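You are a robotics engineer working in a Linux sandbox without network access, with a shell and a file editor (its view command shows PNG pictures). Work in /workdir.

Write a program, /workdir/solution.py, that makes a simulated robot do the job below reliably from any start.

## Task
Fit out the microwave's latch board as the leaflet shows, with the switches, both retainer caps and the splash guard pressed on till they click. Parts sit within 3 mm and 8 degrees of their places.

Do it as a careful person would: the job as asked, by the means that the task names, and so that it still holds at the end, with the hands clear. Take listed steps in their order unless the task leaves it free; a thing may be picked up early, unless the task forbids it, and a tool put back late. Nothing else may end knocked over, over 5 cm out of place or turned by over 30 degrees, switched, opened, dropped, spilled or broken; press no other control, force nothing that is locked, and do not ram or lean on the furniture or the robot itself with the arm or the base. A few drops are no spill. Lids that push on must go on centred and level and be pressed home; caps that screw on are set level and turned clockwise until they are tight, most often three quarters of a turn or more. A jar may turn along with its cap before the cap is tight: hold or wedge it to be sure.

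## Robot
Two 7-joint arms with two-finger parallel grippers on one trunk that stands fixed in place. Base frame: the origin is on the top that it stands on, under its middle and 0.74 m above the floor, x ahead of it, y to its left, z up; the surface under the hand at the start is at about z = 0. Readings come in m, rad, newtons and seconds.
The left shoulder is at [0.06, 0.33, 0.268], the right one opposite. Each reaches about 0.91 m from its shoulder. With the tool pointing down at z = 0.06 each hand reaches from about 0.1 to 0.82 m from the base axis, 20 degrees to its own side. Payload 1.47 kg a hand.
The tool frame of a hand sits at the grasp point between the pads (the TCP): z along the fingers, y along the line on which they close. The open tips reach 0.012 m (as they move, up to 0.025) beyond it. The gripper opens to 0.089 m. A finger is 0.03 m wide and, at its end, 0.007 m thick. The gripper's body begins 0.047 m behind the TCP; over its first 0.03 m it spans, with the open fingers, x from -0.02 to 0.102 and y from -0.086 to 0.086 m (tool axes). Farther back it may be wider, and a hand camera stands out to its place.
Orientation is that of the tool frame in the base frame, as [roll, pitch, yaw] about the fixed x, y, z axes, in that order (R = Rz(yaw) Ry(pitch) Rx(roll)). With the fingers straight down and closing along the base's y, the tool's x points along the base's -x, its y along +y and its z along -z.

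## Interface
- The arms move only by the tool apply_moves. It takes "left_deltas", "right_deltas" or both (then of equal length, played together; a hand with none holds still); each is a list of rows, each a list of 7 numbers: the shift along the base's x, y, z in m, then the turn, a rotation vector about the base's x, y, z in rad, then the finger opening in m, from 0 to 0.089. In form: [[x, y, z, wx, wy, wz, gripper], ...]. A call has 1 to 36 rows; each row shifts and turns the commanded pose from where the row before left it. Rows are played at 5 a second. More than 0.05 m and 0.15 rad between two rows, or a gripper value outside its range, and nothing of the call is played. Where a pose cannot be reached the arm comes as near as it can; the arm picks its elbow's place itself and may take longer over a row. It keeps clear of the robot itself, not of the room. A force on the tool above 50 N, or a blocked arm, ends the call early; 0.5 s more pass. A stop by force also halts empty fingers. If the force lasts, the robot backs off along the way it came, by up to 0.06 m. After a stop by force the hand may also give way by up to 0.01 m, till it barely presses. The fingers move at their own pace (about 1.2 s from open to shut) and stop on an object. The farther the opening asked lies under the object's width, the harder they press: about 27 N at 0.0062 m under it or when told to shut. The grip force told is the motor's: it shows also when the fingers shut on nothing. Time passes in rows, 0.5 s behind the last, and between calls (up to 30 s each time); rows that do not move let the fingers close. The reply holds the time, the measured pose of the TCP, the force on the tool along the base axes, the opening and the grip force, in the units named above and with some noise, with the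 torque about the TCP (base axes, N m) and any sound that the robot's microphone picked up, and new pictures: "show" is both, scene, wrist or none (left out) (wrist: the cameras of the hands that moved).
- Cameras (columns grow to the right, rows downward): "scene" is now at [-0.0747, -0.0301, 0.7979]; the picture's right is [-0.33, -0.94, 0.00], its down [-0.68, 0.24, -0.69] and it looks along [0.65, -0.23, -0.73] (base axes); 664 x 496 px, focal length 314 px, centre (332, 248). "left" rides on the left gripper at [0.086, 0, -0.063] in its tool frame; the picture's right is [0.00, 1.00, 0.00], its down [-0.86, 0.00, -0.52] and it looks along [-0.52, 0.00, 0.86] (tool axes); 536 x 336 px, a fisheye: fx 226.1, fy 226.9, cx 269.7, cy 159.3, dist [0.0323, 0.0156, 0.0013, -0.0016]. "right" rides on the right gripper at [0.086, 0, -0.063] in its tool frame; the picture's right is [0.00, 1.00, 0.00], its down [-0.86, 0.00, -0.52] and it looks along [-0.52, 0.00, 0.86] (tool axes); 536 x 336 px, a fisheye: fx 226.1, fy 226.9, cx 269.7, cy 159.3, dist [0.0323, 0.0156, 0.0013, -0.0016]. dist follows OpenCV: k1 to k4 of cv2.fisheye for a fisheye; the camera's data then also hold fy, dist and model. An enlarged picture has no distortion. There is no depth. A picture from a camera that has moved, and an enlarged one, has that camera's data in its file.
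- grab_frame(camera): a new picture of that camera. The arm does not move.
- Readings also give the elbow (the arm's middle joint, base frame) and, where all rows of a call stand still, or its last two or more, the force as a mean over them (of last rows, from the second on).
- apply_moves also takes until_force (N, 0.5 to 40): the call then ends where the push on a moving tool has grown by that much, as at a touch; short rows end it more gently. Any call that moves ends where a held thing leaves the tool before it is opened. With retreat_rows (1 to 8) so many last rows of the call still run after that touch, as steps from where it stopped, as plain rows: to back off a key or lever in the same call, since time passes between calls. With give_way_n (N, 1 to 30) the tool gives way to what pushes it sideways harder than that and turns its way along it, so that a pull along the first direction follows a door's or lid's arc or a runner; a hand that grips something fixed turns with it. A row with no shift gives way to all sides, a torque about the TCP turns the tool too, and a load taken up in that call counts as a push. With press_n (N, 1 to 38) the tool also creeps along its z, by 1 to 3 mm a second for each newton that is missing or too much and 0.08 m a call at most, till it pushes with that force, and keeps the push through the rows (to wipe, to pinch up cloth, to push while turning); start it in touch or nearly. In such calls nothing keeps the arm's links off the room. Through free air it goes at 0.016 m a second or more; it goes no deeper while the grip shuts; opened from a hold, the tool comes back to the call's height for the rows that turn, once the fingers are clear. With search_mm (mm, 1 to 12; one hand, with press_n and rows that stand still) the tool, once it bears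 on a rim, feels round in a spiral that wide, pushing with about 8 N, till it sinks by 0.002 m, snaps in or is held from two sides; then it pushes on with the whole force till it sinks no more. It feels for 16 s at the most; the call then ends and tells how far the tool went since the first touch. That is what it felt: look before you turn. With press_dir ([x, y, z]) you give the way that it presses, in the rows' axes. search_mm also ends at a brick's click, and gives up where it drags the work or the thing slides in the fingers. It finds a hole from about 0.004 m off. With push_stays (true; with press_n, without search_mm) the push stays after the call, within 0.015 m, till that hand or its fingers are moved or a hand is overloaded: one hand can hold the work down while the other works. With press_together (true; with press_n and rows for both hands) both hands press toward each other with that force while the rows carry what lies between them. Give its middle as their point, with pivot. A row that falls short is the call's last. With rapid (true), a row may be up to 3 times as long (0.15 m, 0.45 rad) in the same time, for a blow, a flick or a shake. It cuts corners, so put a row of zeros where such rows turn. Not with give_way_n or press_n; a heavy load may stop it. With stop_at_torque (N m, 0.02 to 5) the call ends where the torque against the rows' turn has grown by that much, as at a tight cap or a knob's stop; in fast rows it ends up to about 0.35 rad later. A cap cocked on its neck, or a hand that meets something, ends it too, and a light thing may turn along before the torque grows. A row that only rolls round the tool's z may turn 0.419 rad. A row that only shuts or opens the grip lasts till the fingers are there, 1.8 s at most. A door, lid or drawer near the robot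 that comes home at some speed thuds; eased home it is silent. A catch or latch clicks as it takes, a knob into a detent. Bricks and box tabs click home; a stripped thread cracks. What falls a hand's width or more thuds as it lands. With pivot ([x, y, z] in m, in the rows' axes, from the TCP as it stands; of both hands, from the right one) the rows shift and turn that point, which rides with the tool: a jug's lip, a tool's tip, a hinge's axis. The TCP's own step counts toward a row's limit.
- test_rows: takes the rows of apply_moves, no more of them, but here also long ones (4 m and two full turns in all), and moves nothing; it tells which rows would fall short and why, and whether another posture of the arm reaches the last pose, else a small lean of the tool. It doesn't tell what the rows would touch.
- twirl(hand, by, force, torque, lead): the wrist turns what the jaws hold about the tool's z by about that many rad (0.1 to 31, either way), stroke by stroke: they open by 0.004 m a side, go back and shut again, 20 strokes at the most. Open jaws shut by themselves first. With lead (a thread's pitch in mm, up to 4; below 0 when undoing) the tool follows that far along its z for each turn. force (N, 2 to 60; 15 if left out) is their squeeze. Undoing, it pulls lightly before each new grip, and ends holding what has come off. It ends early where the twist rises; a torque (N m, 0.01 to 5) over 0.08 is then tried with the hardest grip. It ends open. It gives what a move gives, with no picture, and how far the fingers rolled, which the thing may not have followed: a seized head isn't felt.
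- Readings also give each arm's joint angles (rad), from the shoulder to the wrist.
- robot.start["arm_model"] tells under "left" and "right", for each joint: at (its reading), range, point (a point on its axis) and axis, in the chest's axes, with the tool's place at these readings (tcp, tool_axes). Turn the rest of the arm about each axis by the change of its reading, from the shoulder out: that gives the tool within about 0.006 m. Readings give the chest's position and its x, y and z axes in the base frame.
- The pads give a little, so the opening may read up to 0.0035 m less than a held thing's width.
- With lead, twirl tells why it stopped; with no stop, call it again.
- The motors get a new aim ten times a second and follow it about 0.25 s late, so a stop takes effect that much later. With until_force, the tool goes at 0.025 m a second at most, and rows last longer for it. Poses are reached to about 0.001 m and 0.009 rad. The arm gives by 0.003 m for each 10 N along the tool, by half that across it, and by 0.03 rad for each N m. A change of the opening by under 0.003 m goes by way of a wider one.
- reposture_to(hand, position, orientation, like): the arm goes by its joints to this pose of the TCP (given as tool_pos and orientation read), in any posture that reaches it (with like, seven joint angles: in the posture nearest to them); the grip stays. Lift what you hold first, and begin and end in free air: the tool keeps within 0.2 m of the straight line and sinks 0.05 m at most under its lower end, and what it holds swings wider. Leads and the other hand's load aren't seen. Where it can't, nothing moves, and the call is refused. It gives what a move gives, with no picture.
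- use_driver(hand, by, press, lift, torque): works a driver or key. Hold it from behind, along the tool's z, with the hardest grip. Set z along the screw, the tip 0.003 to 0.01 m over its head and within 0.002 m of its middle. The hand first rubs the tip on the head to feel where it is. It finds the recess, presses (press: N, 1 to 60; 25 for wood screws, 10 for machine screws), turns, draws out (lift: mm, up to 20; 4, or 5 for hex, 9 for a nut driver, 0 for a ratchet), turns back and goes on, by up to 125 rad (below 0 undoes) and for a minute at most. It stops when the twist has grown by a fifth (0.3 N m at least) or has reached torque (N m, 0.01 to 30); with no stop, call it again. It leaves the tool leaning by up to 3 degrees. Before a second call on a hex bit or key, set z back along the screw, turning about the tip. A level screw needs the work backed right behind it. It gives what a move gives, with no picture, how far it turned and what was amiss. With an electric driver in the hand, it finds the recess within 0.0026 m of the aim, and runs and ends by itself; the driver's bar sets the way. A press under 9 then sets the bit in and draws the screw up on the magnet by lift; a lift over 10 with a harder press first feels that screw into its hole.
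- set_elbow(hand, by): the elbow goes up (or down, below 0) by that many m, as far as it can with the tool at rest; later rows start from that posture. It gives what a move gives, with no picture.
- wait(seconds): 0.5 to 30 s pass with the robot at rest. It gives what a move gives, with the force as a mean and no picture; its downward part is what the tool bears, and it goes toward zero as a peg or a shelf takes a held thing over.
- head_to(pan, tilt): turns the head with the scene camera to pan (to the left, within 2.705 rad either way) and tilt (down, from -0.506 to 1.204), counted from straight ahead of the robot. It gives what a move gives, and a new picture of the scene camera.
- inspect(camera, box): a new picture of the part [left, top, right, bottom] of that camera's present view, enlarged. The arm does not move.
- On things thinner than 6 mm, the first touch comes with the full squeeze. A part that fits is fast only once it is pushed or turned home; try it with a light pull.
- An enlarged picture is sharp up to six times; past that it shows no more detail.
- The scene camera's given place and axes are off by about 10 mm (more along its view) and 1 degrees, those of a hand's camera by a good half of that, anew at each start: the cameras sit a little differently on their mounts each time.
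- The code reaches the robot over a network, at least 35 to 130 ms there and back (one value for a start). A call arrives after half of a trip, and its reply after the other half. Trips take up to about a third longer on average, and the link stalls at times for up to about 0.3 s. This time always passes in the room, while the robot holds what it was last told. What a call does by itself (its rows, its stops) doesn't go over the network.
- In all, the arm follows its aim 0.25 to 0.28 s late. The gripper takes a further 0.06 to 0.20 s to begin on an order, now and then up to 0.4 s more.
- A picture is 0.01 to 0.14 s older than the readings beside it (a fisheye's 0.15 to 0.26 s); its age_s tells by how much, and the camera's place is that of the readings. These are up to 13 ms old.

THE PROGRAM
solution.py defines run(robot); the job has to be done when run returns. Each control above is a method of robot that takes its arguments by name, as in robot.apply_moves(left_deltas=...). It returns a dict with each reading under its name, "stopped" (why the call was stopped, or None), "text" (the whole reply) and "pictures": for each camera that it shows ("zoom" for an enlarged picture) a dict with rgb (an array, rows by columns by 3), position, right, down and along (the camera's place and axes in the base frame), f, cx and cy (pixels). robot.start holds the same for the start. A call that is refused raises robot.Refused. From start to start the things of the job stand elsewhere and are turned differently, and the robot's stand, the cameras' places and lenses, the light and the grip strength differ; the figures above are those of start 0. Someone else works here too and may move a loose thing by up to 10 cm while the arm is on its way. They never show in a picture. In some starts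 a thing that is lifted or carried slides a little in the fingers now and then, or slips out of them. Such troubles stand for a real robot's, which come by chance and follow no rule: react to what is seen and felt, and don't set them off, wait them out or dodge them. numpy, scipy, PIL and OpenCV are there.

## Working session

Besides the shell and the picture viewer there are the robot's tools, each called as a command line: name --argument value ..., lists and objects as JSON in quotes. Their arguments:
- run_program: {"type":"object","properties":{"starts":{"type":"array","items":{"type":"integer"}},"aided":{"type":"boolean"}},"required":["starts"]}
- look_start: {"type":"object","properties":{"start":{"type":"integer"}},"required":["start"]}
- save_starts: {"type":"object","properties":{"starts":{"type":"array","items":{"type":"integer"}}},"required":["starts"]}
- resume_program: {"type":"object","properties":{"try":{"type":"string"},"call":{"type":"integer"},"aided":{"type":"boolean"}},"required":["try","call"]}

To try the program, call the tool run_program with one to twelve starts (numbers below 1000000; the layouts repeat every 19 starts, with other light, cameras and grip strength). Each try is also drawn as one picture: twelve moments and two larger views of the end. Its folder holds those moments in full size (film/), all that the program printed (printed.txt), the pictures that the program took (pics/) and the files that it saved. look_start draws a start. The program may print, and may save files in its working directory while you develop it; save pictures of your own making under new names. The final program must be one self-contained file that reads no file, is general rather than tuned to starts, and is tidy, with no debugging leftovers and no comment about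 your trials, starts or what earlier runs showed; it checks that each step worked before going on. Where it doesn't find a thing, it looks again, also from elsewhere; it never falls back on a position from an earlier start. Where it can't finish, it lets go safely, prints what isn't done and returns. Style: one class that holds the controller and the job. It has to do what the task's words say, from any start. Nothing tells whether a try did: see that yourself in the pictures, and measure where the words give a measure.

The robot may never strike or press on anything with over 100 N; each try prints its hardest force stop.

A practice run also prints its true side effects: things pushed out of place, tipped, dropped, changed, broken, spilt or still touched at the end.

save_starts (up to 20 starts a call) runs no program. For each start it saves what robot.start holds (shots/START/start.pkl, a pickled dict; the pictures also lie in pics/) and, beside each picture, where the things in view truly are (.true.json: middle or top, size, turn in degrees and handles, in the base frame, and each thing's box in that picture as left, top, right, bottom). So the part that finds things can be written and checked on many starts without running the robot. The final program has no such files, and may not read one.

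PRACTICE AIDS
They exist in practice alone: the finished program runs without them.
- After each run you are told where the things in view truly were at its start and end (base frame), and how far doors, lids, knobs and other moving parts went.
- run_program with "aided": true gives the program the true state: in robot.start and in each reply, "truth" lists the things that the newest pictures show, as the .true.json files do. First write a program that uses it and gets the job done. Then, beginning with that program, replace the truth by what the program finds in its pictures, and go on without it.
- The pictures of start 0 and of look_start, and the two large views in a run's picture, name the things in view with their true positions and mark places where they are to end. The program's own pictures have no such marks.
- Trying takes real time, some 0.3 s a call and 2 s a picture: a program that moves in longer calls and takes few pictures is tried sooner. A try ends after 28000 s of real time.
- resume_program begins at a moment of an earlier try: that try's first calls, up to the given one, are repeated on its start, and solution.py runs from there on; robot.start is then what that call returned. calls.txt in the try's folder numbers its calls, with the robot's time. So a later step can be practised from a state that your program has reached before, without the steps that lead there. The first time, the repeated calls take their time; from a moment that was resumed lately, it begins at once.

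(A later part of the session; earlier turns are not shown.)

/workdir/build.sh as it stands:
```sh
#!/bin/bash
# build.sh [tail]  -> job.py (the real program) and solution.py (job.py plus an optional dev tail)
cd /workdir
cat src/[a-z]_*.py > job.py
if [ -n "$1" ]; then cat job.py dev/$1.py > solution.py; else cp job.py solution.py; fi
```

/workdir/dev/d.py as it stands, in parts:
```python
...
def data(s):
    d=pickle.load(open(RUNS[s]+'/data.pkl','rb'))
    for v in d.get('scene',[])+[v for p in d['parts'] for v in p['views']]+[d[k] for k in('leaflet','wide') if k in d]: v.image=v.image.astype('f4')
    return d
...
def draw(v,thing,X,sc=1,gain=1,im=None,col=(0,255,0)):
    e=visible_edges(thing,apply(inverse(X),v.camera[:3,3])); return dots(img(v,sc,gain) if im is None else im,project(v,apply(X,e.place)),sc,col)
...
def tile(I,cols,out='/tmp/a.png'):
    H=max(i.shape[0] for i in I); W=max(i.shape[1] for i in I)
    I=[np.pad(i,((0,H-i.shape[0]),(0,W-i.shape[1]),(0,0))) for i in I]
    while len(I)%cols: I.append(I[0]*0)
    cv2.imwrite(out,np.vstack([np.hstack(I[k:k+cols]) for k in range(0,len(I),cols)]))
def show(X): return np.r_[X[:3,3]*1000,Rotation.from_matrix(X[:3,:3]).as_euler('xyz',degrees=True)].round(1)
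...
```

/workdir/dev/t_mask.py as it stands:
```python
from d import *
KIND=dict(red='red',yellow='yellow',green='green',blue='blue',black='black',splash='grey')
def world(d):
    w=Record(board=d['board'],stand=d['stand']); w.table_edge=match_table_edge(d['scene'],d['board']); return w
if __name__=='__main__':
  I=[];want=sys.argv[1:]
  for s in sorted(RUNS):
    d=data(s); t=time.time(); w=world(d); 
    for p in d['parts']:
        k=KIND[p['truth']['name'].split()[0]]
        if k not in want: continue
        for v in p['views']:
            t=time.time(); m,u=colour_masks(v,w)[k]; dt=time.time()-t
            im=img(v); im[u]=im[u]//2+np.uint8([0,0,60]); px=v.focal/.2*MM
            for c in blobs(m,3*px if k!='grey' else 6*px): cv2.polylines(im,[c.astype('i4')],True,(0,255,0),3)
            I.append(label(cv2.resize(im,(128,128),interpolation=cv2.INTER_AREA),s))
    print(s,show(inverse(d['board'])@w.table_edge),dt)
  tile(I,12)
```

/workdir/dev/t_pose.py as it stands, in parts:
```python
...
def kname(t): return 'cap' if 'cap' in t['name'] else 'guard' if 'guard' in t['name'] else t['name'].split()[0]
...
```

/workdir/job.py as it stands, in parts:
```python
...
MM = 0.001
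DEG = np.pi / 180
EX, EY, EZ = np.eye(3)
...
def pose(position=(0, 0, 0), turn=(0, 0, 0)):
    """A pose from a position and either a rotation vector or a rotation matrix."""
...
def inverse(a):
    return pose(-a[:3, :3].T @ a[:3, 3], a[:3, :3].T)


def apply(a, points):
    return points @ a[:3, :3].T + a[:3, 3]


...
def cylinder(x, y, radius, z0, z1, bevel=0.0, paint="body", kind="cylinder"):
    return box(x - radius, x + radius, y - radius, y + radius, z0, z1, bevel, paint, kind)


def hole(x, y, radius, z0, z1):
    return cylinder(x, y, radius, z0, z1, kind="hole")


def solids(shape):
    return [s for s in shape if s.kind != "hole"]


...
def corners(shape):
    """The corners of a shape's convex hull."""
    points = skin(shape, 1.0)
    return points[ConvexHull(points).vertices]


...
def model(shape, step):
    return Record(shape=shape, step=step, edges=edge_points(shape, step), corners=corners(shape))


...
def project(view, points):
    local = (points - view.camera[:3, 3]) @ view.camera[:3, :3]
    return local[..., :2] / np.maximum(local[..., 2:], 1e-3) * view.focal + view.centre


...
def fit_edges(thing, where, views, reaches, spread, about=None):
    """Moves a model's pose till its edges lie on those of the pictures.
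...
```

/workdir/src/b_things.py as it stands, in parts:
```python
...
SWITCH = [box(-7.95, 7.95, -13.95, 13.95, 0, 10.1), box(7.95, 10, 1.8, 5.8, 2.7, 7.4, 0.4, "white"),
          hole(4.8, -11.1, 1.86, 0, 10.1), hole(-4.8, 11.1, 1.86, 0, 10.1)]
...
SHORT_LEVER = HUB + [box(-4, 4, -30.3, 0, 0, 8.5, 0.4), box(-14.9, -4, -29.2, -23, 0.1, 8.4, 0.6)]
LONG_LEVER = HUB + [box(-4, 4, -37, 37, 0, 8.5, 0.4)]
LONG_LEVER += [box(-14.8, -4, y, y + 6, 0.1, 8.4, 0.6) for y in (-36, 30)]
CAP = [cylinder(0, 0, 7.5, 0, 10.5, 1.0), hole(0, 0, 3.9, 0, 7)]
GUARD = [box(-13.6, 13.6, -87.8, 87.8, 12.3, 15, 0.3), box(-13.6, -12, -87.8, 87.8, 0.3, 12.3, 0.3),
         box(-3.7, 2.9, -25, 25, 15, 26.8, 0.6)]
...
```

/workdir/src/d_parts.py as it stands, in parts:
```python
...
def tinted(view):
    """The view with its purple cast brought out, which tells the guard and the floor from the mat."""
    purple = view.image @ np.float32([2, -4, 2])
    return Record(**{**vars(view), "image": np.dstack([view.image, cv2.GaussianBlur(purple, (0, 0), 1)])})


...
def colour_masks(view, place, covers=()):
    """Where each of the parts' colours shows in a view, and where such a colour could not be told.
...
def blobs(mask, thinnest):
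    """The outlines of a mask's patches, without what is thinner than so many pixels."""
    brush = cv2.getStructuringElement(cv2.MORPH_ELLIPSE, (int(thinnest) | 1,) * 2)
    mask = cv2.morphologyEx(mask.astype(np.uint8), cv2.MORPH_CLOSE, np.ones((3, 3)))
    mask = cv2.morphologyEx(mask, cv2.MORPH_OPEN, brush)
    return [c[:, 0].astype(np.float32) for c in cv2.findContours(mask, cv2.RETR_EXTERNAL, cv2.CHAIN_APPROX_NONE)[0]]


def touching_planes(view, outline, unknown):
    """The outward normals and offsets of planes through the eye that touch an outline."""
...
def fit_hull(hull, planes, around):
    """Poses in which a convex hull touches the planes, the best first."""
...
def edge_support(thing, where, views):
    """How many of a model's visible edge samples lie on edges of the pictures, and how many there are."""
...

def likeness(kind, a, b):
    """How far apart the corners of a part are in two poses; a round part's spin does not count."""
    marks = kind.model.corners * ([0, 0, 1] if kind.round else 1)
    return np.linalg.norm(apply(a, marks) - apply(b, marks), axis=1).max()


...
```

View /tmp/b.png

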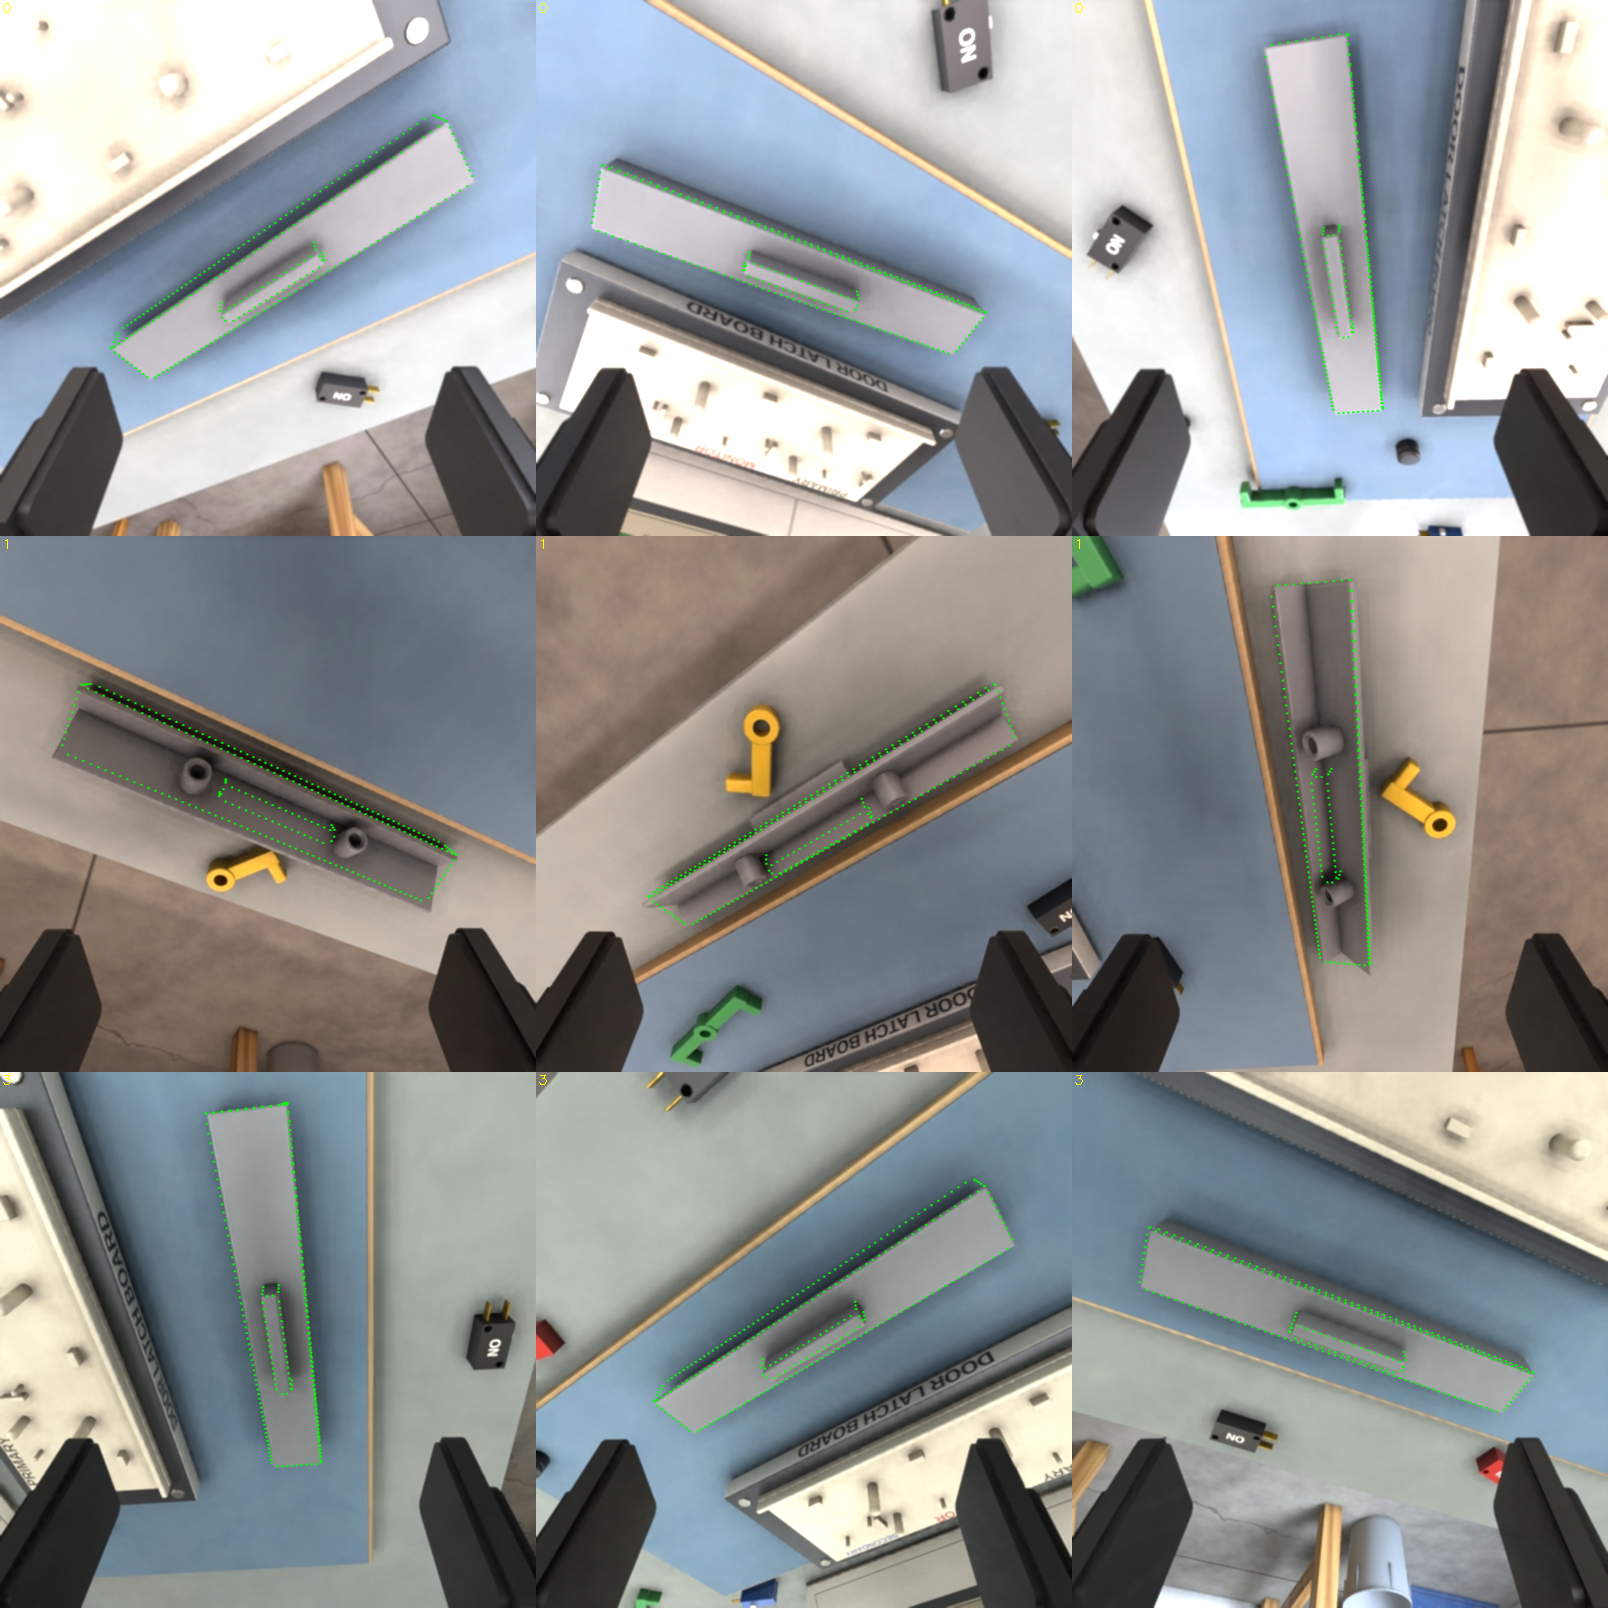

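View /tmp/a.png

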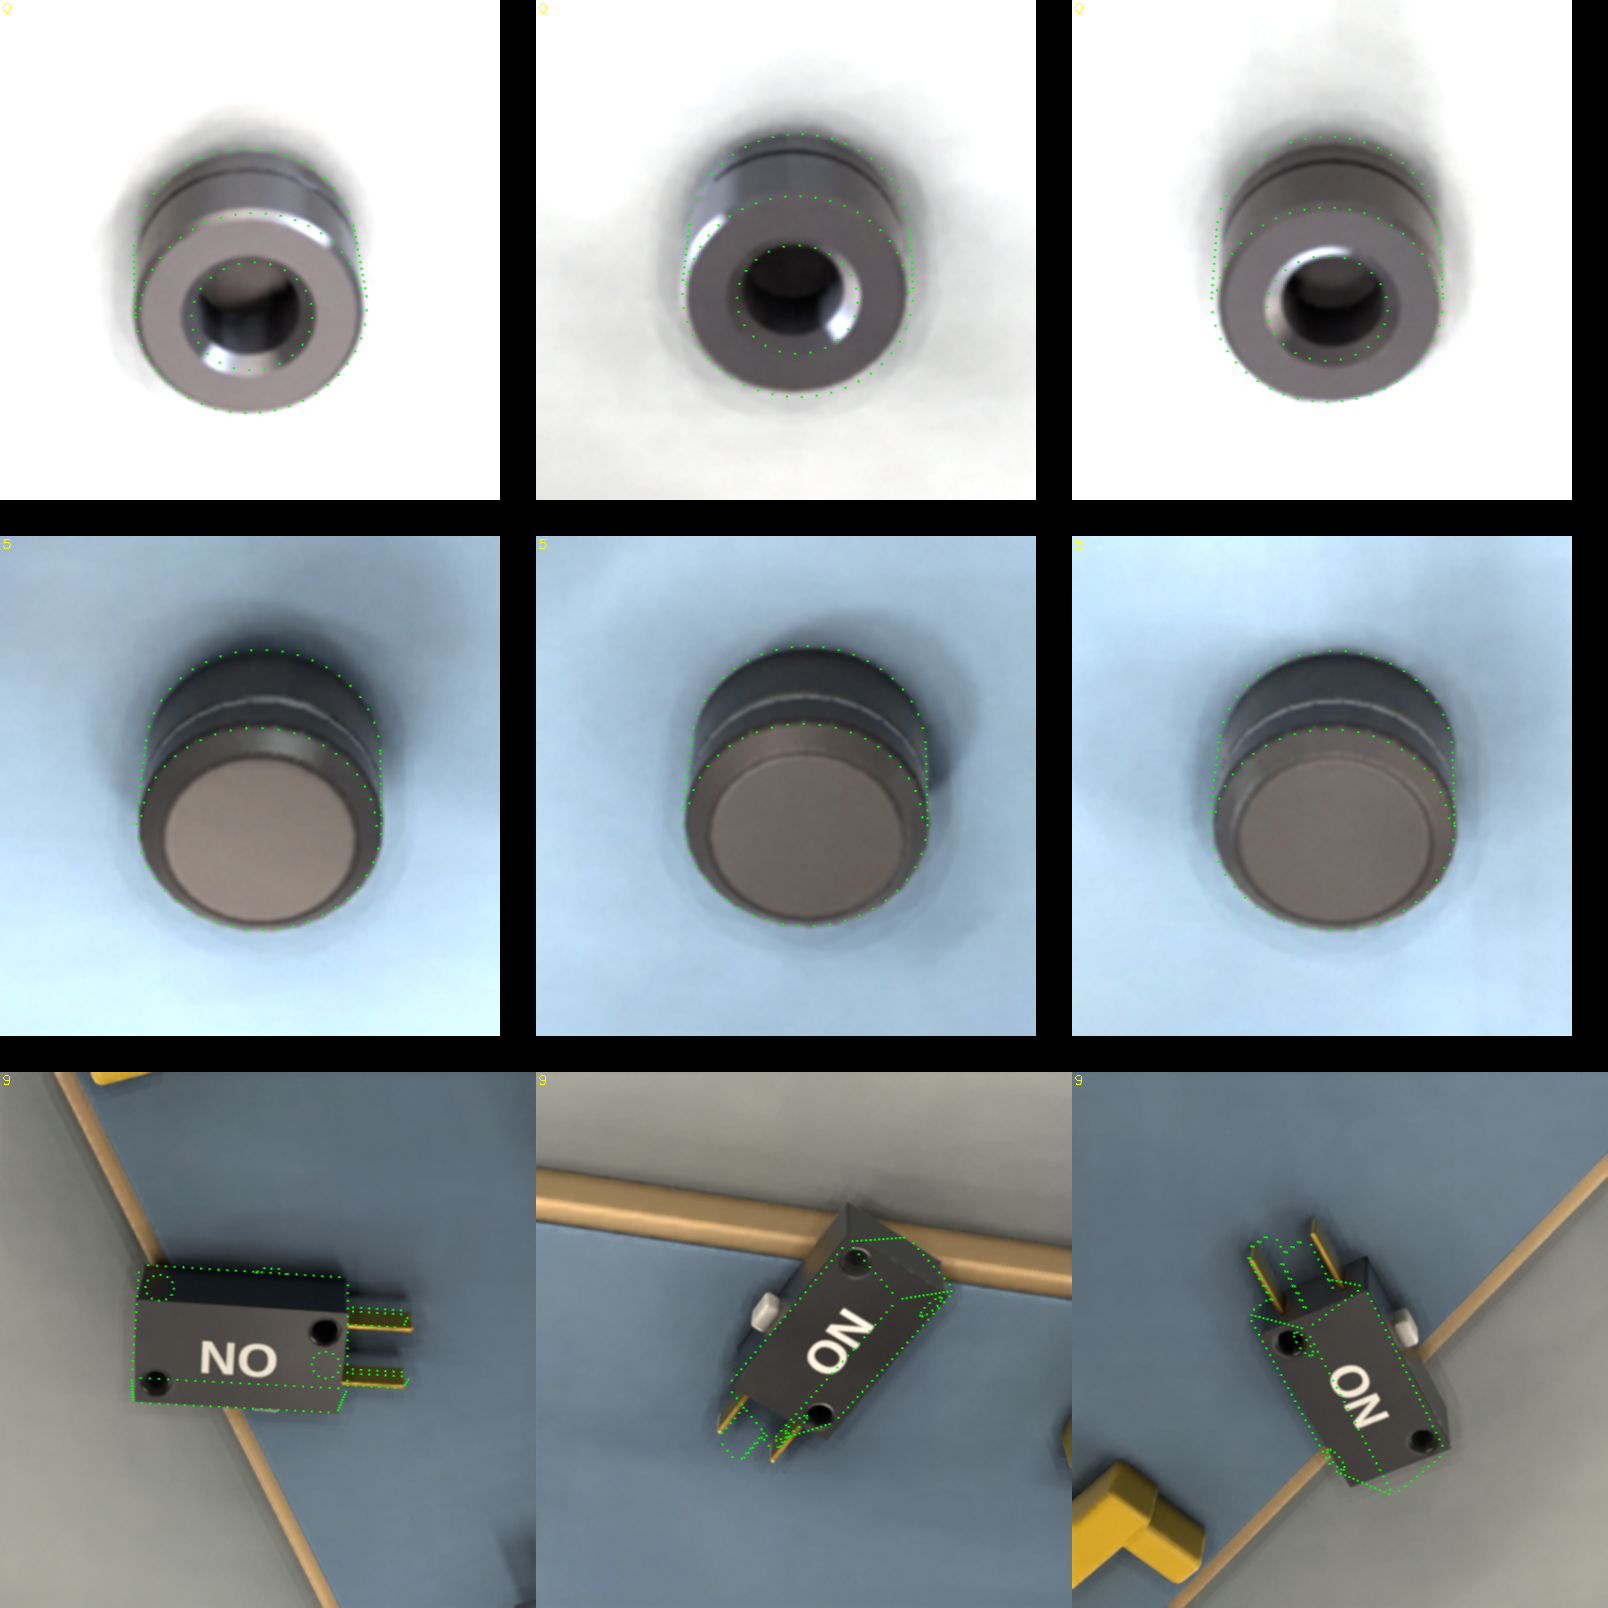

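```bash
cd /workdir && python - <<'E'
p='src/b_things.py'; s=open(p).read()
s=s.replace("CAP = [cylinder(0, 0, 7.5, 0, 10.5, 1.0), hole(0, 0, 3.9, 0, 7)]","CAP = [cylinder(0, 0, 7.4, 0, 10.2, 0.5), cylinder(0, 0, 5.9, 10.2, 11.5, 0.3), hole(0, 0, 4.3, 0, 7)]")
open(p,'w').write(s)
p='src/d_parts.py'; s=open(p).read()
a=s.index("def likeness")
s=s[:a]+'''def silhouette(kind, where, view):
    """The pixels that a part's coloured body covers."""
    covered = np.zeros(view.image.shape[:2], np.uint8)
    for points in kind.lumps:
        pixels = np.clip(project(view, apply(where, points)), -4000, 4000).round().astype(np.int32)
        cv2.fillConvexPoly(covered, cv2.convexHull(pixels), 1)
    return covered > 0


def apart(kind, a, b):
    """How far apart the corners of a part are in two poses; a round part's spin does not count."""
    marks = kind.model.corners * ([0, 0, 1] if kind.round else 1)
    return np.linalg.norm(apply(a, marks) - apply(b, marks), axis=1).max()


def search_pose(kind, views, place, around, covers=()):
    """The pose of a part that lies near a point, and how well it fits the pictures (1 at best)."""
    planes, patches = [], []
    for view in views:
        mask, unknown = colour_masks(view, place, covers)[kind.colour]
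        pixel = view.focal / np.linalg.norm(around - view.camera[:3, 3])
        outlines = [c for c in blobs(mask, kind.thinnest * pixel)
                    if cv2.contourArea(c) > 0.15 * kind.area * pixel ** 2]
        if outlines:
            outline = min(outlines, key=lambda c: np.linalg.norm(c.mean(0) - project(view, around)))
            planes.append(touching_planes(view, outline, unknown))
            patch = cv2.fillPoly(np.zeros(mask.shape, np.uint8), [outline.astype(np.int32)], 1) > 0
            patches.append((view, patch, ~unknown))
    if len(planes) < 2 or sum(map(len, planes)) < 16:
        return None, 0
    views = [tinted(v) for v in views] if kind.colour == "grey" else views

    def overlap(where):
        pairs = [(silhouette(kind, where, view) & known, patch) for view, patch, known in patches]
        return np.mean([np.count_nonzero(a & b) / np.count_nonzero(a | b) for a, b in pairs])

    def merit(where):
        matched, count = edge_support(kind.model, where, views)
        return (matched / (count + 30) + overlap(where)) / 2

    def refined(guesses, reaches):
        spread = [3 * MM] * 3 + [0.2] * 3
        fits = [fit_edges(kind.model, g, views, np.array(reaches) * MM, spread) for g in guesses]
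        return sorted(((merit(where), where) for where in fits), key=lambda fit: -fit[0])

    guesses = []
    for guess in fit_hull(kind.hull, np.vstack(planes), around):
        if all(apart(kind, guess @ flip, g) > 3 * MM for g in guesses for flip in kind.flips[:kind.exact]):
            guesses.append(guess)
    DEBUG.append([(overlap(g), g) for g in guesses])
    fits = refined(sorted(guesses[:30], key=overlap)[-8:], (2.0, 1.2))
    DEBUG.append(fits)
    fits = refined([where @ flip for _, where in fits[:2] for flip in kind.flips], (1.2, 0.7, 0.4))
    DEBUG.append(fits)
    return fits[0][::-1]


DEBUG = []


def kind_of(shape, colour, step, area, thinnest, flips, exact, is_round=False):
    body = [s for s in solids(shape) if s.paint == "body"]
    hull = corners(body)
    middle = pose((hull.max(0) + hull.min(0)) / 2)
    return Record(model=model(shape, step * MM), hull=hull, lumps=[corners([s]) for s in body],
                  colour=colour, area=area * MM ** 2, thinnest=thinnest * MM, round=is_round, exact=exact,
                  flips=[middle @ pose(turn=np.pi * axis) @ inverse(middle) for axis in (0 * EX, *flips)])


KINDS = dict(red=kind_of(SWITCH, "red", 1.2, 500, 2, (EX, EY, EZ), 4), blue=kind_of(SWITCH, "blue", 1.2, 500, 2, (EX, EY, EZ), 4),
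             black=kind_of(SWITCH, "black", 1.2, 500, 3, (EX, EY, EZ), 4), cap=kind_of(CAP, "black", 1.0, 240, 3, (EX,), 2, True),
             yellow=kind_of(SHORT_LEVER, "yellow", 1.2, 450, 2, (), 1), green=kind_of(LONG_LEVER, "green", 1.8, 900, 2, (EX,), 2),
             guard=kind_of(GUARD, "grey", 3, 5000, 6, (EZ,), 1))
'''
open(p,'w').write(s)
p='dev/t_pose.py'; s=open(p).read()
a=s.index("        others="); b=s.index("        I+=")
s=s[:a]+'''        others=[o for o in DEBUG[2]+DEBUG[1] if apart(K,o[1],X)>.005]
        rank=[i for i,o in enumerate(DEBUG[0]) if min(apart(K,o[1]@f,X) for f in K.flips)<.005][:1]
        print(f"{s:2d} {k:6s} q={q:.2f} next {max(o[0] for o in others) if others else 0:.2f} d={(mid-t['centre'])*1000} tilt {tilt:5.1f}/{t['tilt']:3d} dyaw {(yaw-t['yaw']+180)%360-180:6.1f} low {apply(X,c)[:,2].min()*1000:5.1f} rank {rank}/{len(DEBUG[0])} t={dt:.1f}", '<<<<' if abs(tilt-t['tilt'])>5 else '')
'''+s[b:]
open(p,'w').write(s)
E
./build.sh; cd dev; export OMP_NUM_THREADS=1 OPENBLAS_NUM_THREADS=1; python t_pose.py guard,cap > /tmp/1.txt & python t_pose.py black,green > /tmp/2.txt; wait; sort -k2,2 -s /tmp/1.txt /tmp/2.txt
```

```text
 0 black  q=0.86 next 0.80 d=[-0.48 -0.04  1.33] tilt   0.2/  0 dyaw    0.8 low   1.2 rank [0]/4 t=1.6 
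 1 black  q=0.70 next 0.66 d=[-0.39  0.41  1.38] tilt   0.4/  0 dyaw   -0.2 low  13.3 rank [0]/14 t=2.2 
 2 black  q=0.82 next 0.77 d=[-0.4  -0.2   0.75] tilt   0.4/  0 dyaw   -0.5 low   0.6 rank [0]/5 t=1.6 
 3 black  q=0.73 next 0.69 d=[-0.06  0.05  0.49] tilt   0.5/  0 dyaw    0.6 low   0.4 rank [0]/7 t=1.7 
 4 black  q=0.83 next 0.78 d=[ 0.14 -0.64  0.58] tilt   0.5/  0 dyaw   -0.2 low  12.5 rank [0]/3 t=1.5 
 5 black  q=0.87 next 0.81 d=[0.59 0.2  0.45] tilt   0.3/  0 dyaw   -0.2 low   0.3 rank [0]/1 t=1.1 
 6 black  q=0.80 next 0.75 d=[-0.09  0.12  0.96] tilt   0.7/  0 dyaw   -0.8 low   0.8 rank [0]/4 t=1.6 
 7 black  q=0.78 next 0.74 d=[-0.3  -0.51  0.97] tilt   1.4/  0 dyaw    0.0 low   0.7 rank [0]/8 t=2.1 
 8 black  q=0.80 next 0.76 d=[-0.32  0.38  0.99] tilt   0.2/  0 dyaw    0.4 low  12.9 rank [4]/7 t=1.6 
 9 black  q=0.61 next 0.60 d=[-0.92 -2.61  1.4 ] tilt 127.4/  0 dyaw   -0.1 low   9.3 rank [1]/10 t=1.7 <<<<
10 black  q=0.84 next 0.79 d=[-0.26  0.44  0.54] tilt   0.2/  0 dyaw   -0.0 low   0.5 rank [0]/6 t=1.4 
12 black  q=0.61 next 0.60 d=[0.65 0.23 4.76] tilt  89.7/ 90 dyaw    0.8 low   3.7 rank [0]/5 t=1.6 
13 black  q=0.84 next 0.79 d=[-0.31  0.06  0.99] tilt   0.1/  0 dyaw   -0.3 low   0.9 rank [0]/5 t=1.2 
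14 black  q=0.66 next 0.62 d=[-0.47 -0.27  0.82] tilt   0.4/  0 dyaw   -0.1 low  12.6 rank [3]/6 t=1.5 
16 black  q=0.79 next 0.74 d=[-0.13  0.54  0.58] tilt   0.7/  0 dyaw   -0.6 low   0.4 rank [1]/5 t=1.3 
17 black  q=0.81 next 0.76 d=[0.12 0.34 0.61] tilt  37.6/ 38 dyaw   -0.9 low   0.2 rank [0]/4 t=1.4 
 0 cap    q=0.78 next 0.70 d=[ 0.14 -0.24  0.54] tilt 179.6/180 dyaw   34.0 low   0.8 rank [0]/4 t=1.3 
 0 cap    q=0.76 next 0.69 d=[0.19 0.07 0.28] tilt   1.1/  0 dyaw  -60.4 low  12.4 rank [0]/6 t=1.4 
 1 cap    q=0.81 next 0.73 d=[-0.21  0.15  0.12] tilt   0.6/  0 dyaw  121.5 low  12.3 rank [0]/3 t=1.3 
 1 cap    q=0.78 next 0.72 d=[ 0.3  -0.41  0.25] tilt   1.0/  0 dyaw   21.6 low   0.4 rank [0]/3 t=1.2 
 2 cap    q=0.81 next 0.75 d=[-0.01  0.09 -0.47] tilt   0.3/  0 dyaw   45.2 low  -0.3 rank [0]/4 t=1.0 
 2 cap    q=0.68 next 0.65 d=[ 0.02  0.38 -0.73] tilt   1.8/  0 dyaw  121.7 low  11.3 rank [0]/3 t=1.2 
 3 cap    q=0.69 next 0.65 d=[-0.1   0.05 -0.05] tilt   1.2/  0 dyaw  -99.5 low  12.0 rank [0]/4 t=1.4 
 3 cap    q=0.81 next 0.75 d=[ 0.44 -0.01 -0.7 ] tilt   0.7/  0 dyaw   41.7 low  -0.5 rank [0]/3 t=1.1 
 4 cap    q=0.82 next 0.75 d=[0.4  0.35 0.04] tilt   0.2/  0 dyaw   -6.7 low   0.3 rank [0]/3 t=1.1 
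 4 cap    q=0.80 next 0.74 d=[-0.01  0.34 -0.37] tilt   1.4/  0 dyaw  130.8 low  -0.3 rank [0]/4 t=1.3 
 5 cap    q=0.84 next 0.77 d=[-0.11 -0.42  0.01] tilt   0.2/  0 dyaw  103.1 low  12.2 rank [0]/2 t=1.3 
 5 cap    q=0.83 next 0.74 d=[ 0.13 -0.07 -0.17] tilt 178.7/180 dyaw   83.6 low  -0.1 rank [0]/4 t=1.3 
 6 cap    q=0.75 next 0.71 d=[-0.12 -0.41  0.45] tilt   0.2/  0 dyaw -122.3 low   0.7 rank [0]/4 t=1.1 
 6 cap    q=0.83 next 0.78 d=[ 0.05 -0.3   0.1 ] tilt   0.1/  0 dyaw  -33.8 low   0.3 rank [0]/4 t=1.3 
 7 cap    q=0.80 next 0.75 d=[-0.27 -0.43 -0.17] tilt   0.7/  0 dyaw   27.7 low  -0.0 rank [0]/4 t=1.1 
 7 cap    q=0.82 next 0.73 d=[-0.02  0.48 -0.06] tilt 178.0/180 dyaw  -98.9 low  -0.0 rank [0]/4 t=1.1 
 8 cap    q=0.83 next 0.78 d=[ 0.34 -0.04 -0.07] tilt   0.1/  0 dyaw  164.7 low   0.2 rank [0]/4 t=1.1 
 8 cap    q=0.83 next 0.77 d=[-0.15  0.01 -0.1 ] tilt   0.6/  0 dyaw -140.1 low  12.1 rank [0]/5 t=1.1 
 9 cap    q=0.79 next 0.71 d=[ 0.06 -0.07  0.06] tilt   0.5/  0 dyaw  -99.4 low  12.3 rank [0]/4 t=1.2 
 9 cap    q=0.77 next 0.70 d=[ 0.54 -0.26 -0.21] tilt   0.1/  0 dyaw  -95.2 low   0.0 rank [0]/4 t=1.1 
10 cap    q=0.60 next 0.60 d=[-0.13 -0.17  8.85] tilt  93.1/  0 dyaw  -66.6 low   7.3 rank [1]/4 t=1.2 <<<<
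10 cap    q=0.63 next 0.62 d=[ 0.16 -0.55  8.53] tilt  94.5/  0 dyaw   79.5 low   6.8 rank [1]/5 t=1.2 <<<<
12 cap    q=0.71 next 0.68 d=[ 0.43 -0.11 -1.13] tilt   1.7/  0 dyaw  120.1 low  10.9 rank [0]/7 t=1.2 
12 cap    q=0.81 next 0.76 d=[-0.49 -0.24  0.05] tilt   1.3/  0 dyaw   23.7 low   0.1 rank [0]/4 t=1.2 
13 cap    q=0.75 next 0.71 d=[-0.29 -0.44  0.49] tilt   1.0/  0 dyaw  154.1 low   0.6 rank [0]/3 t=0.9 
13 cap    q=0.80 next 0.75 d=[ 0.07 -0.21  0.28] tilt   0.5/  0 dyaw  -25.1 low  12.5 rank [0]/3 t=1.1 
14 cap    q=0.83 next 0.77 d=[-0.21  0.42 -0.34] tilt   0.7/  0 dyaw  164.2 low  -0.2 rank [0]/3 t=1.2 
14 cap    q=0.82 next 0.74 d=[-0.02 -0.01 -0.24] tilt   0.4/  0 dyaw   78.7 low  -0.0 rank [0]/3 t=1.1 
16 cap    q=0.81 next 0.74 d=[-0.25  0.14  0.25] tilt   0.4/  0 dyaw -165.5 low   0.4 rank [0]/3 t=1.0 
16 cap    q=0.81 next 0.74 d=[-0.2  -0.12 -0.12] tilt   0.2/  0 dyaw  -85.8 low  12.1 rank [0]/4 t=1.1 
17 cap    q=0.81 next 0.75 d=[ 0.06  0.36 -0.25] tilt   0.1/  0 dyaw  -99.3 low  -0.0 rank [0]/3 t=1.1 
17 cap    q=0.84 next 0.75 d=[ 0.17  0.09 -0.21] tilt   0.4/  0 dyaw -179.0 low  12.0 rank [0]/5 t=1.3 
 0 green  q=0.86 next 0.84 d=[ 0.14 -0.01 -0.06] tilt   1.3/  0 dyaw    0.1 low  12.0 rank [0]/4 t=1.4 
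 1 green  q=0.87 next 0.86 d=[0.2  0.08 0.58] tilt   0.5/  0 dyaw    0.4 low  12.7 rank [0]/2 t=1.2 
 2 green  q=0.82 next 0.80 d=[ 0.39 -0.08  0.01] tilt   0.6/  0 dyaw    0.1 low  12.1 rank [0]/2 t=1.2 
 3 green  q=0.82 next 0.80 d=[ 0.31 -0.14  0.  ] tilt   0.1/  0 dyaw    0.4 low   0.2 rank [0]/2 t=1.3 
 4 green  q=0.83 next 0.82 d=[ 0.35  0.45 -0.23] tilt   1.5/  0 dyaw    0.5 low  -0.3 rank [0]/3 t=1.4 
 5 green  q=0.88 next 0.86 d=[-0.04 -0.48  0.53] tilt   0.1/  0 dyaw    0.5 low   0.8 rank [0]/3 t=1.2 
 6 green  q=0.83 next 0.81 d=[ 0.58 -0.36  0.85] tilt   1.3/  0 dyaw    0.2 low   0.8 rank [0]/2 t=1.2 
 7 green  q=0.84 next 0.83 d=[-0.39  0.22  0.58] tilt  10.0/ 10 dyaw   -0.1 low   0.4 rank [0]/3 t=1.1 
 8 green  q=0.86 next 0.85 d=[ 0.27 -0.57  0.69] tilt   0.5/  0 dyaw    0.2 low   0.9 rank [0]/2 t=1.1 
 9 green  q=0.79 next 0.78 d=[-0.25  0.47  0.82] tilt  11.8/ 12 dyaw   -0.2 low   0.6 rank [0]/2 t=1.1 
10 green  q=0.53 next 0.53 d=[ 0.28 -2.14  3.91] tilt 172.1/  0 dyaw  179.9 low  12.1 rank [0]/23 t=1.4 <<<<
12 green  q=0.81 next 0.80 d=[-1.36 -0.59 -1.32] tilt   0.5/  0 dyaw   -0.3 low  10.8 rank [0]/3 t=1.0 
13 green  q=0.84 next 0.83 d=[0.43 0.69 0.63] tilt   1.0/  0 dyaw   -0.2 low   0.6 rank [0]/3 t=1.0 
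14 green  q=0.87 next 0.85 d=[-0.04 -0.07  0.52] tilt   0.6/  0 dyaw   -0.4 low   0.6 rank [0]/3 t=1.1 
16 green  q=0.84 next 0.83 d=[ 0.05 -0.46  0.72] tilt   0.1/  0 dyaw    0.2 low   0.9 rank [0]/2 t=1.0 
17 green  q=0.86 next 0.85 d=[-0.24  0.11  0.36] tilt   0.1/  0 dyaw    0.4 low  12.6 rank [0]/2 t=1.1 
 0 guard  q=0.84 next 0.80 d=[ 0.15  0.01 -0.34] tilt   0.1/  0 dyaw   -0.1 low  12.3 rank [0]/5 t=1.5 
 1 guard  q=0.70 next 0.65 d=[-4.4   0.05 -0.5 ] tilt  19.5/130 dyaw -179.9 low  -6.6 rank [2]/11 t=1.7 <<<<
 2 guard  q=0.71 next 0.69 d=[-0.28 -0.46 -0.17] tilt  23.7/ 33 dyaw    0.1 low   0.8 rank [0]/7 t=1.8 <<<<
 3 guard  q=0.79 next 0.76 d=[ 0.49 -0.04 -0.68] tilt   1.1/  0 dyaw    0.3 low  11.9 rank [0]/6 t=1.6 
 4 guard  q=0.85 next 0.76 d=[ 0.55  0.23 -0.47] tilt   0.7/  0 dyaw    0.1 low  12.2 rank [0]/5 t=1.5 
 5 guard  q=0.86 next 0.76 d=[-0.45 -0.44  0.24] tilt  24.4/ 25 dyaw   -0.1 low   1.0 rank [0]/10 t=1.7 
 6 guard  q=0.83 next 0.77 d=[ 0.26  0.02 -0.54] tilt   2.2/  0 dyaw   -0.0 low  -0.3 rank [0]/7 t=1.8 
 7 guard  q=0.80 next 0.78 d=[-0.61  0.41 -0.59] tilt   0.1/  0 dyaw    0.0 low   0.1 rank [0]/10 t=1.5 
 8 guard  q=0.82 next 0.78 d=[ 0.38  0.27 -0.32] tilt   0.5/  0 dyaw    0.4 low   0.1 rank [0]/9 t=1.6 
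 9 guard  q=0.85 next 0.78 d=[ 0.43 -0.13 -0.1 ] tilt   0.5/  0 dyaw    0.0 low  12.5 rank [0]/6 t=1.8 
10 guard  q=0.59 next 0.57 d=[-0.6  -8.45 -2.23] tilt  22.0/  0 dyaw  178.8 low  -1.7 rank [1]/47 t=1.6 <<<<
12 guard  q=0.83 next 0.68 d=[ 0.3   0.56 -0.64] tilt  57.5/ 55 dyaw    0.6 low  -0.9 rank [0]/12 t=1.8 
13 guard  q=0.84 next 0.78 d=[ 0.46 -0.12  0.04] tilt   0.2/  0 dyaw   -0.1 low  12.6 rank [0]/6 t=1.3 
14 guard  q=0.85 next 0.75 d=[-0.73 -0.02 -0.5 ] tilt   0.8/  0 dyaw    0.5 low  12.0 rank [0]/7 t=1.4 
16 guard  q=0.82 next 0.75 d=[ 0.34  0.19 -0.4 ] tilt   0.2/  0 dyaw    0.3 low   0.2 rank [0]/5 t=1.4 
17 guard  q=0.80 next 0.80 d=[ 0.44  0.13 -0.87] tilt   0.9/  0 dyaw   -0.2 low  -0.3 rank [0]/13 t=2.0 
```

```bash
cd /workdir/dev; cat > t_g1.py <<'E'
from t_pose import *
I=[]
for s,k,rolls in((1,'guard',(130,-130)),(2,'guard',(33,-33)),(9,'black',(0,))):
    d=data(s); w=world(d); K=KINDS[k]
    p=[p for p in d['parts'] if kname(p['truth'])==k][0]; t=p['truth']; DEBUG.clear()
    V=[tinted(v) for v in p['views']] if k=='guard' else p['views']
    c=K.model.corners; mid=(c.max(0)+c.min(0))/2; F=[]
    for r in rolls:
      for pitch in(0,5,-5):
        X=pose(t['centre'],(t['yaw']-90)*DEG*EZ)@pose(turn=pitch*DEG*EX)@pose(turn=r*DEG*EY)@pose(-mid)
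        X=fit_edges(K.model,X,V,np.array([3,2,1.2,.7,.4])*MM,[3*MM]*3+[.2]*3); m,n=edge_support(K.model,X,V); F.append((m/(n+30),X))
    q,X=max(F,key=lambda f:f[0]); print(s,q,show(X))
    Y,q=search_pose(K,p['views'],w,np.array(t['centre'])); m,n=edge_support(K.model,Y,V); print(' found',q,m/(n+30),show(Y))
    for o,g in DEBUG[0]: print('   ',round(o,2),round(min(apart(K,g@f,X) for f in K.flips)*1000,1))
    for v in p['views']:
        m,u=colour_masks(v,w)[K.colour]; im=draw(v,K.model,X,1,1.4)
        for c in blobs(m,K.thinnest*v.focal/.19): cv2.polylines(im,[c.astype('i4')],True,(0,0,255),1)
        I.append(im)
tile(I,3)
E
python t_g1.py
```

```text
1 0.6901492152966496 [528.7   0.1  20.5 179.7 -49.6  -0.7]
 found 0.6959617163306806 0.5558346821766642 [539.   -0.   -2.2  -0.1 -19.1  -0.9]
    0.8 34.1
    0.8 33.4
    0.82 33.1
    0.82 33.2
    0.79 34.1
    0.79 10.3
    0.8 28.0
    0.81 11.1
    0.78 33.6
    0.72 28.1
    0.8 15.8
2 0.5306818078890635 [ 546.5 -228.2    8.4    9.8   31.    60.4]
 found 0.716854427442668 0.5282843672650901 [ 547.3 -226.9    8.7    8.9   23.5   58.7]
    0.87 1.3
    0.84 33.4
    0.9 1.8
    0.87 35.3
    0.88 9.8
    0.89 5.6
    0.87 9.8
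    0.86 13.5
9 0.6814175252268682 [ 551.2 -251.1   12.3   -0.     0.1   64.5]
 found 0.6069062764480442 0.39988988328162683 [ 548.3 -255.5   22.6 -174.3   52.3 -111.7]
    0.82 12.0
    0.82 10.8
    0.75 23.5
    0.74 18.3
    0.74 14.2
    0.75 21.1
    0.72 18.2
    0.76 18.6
```

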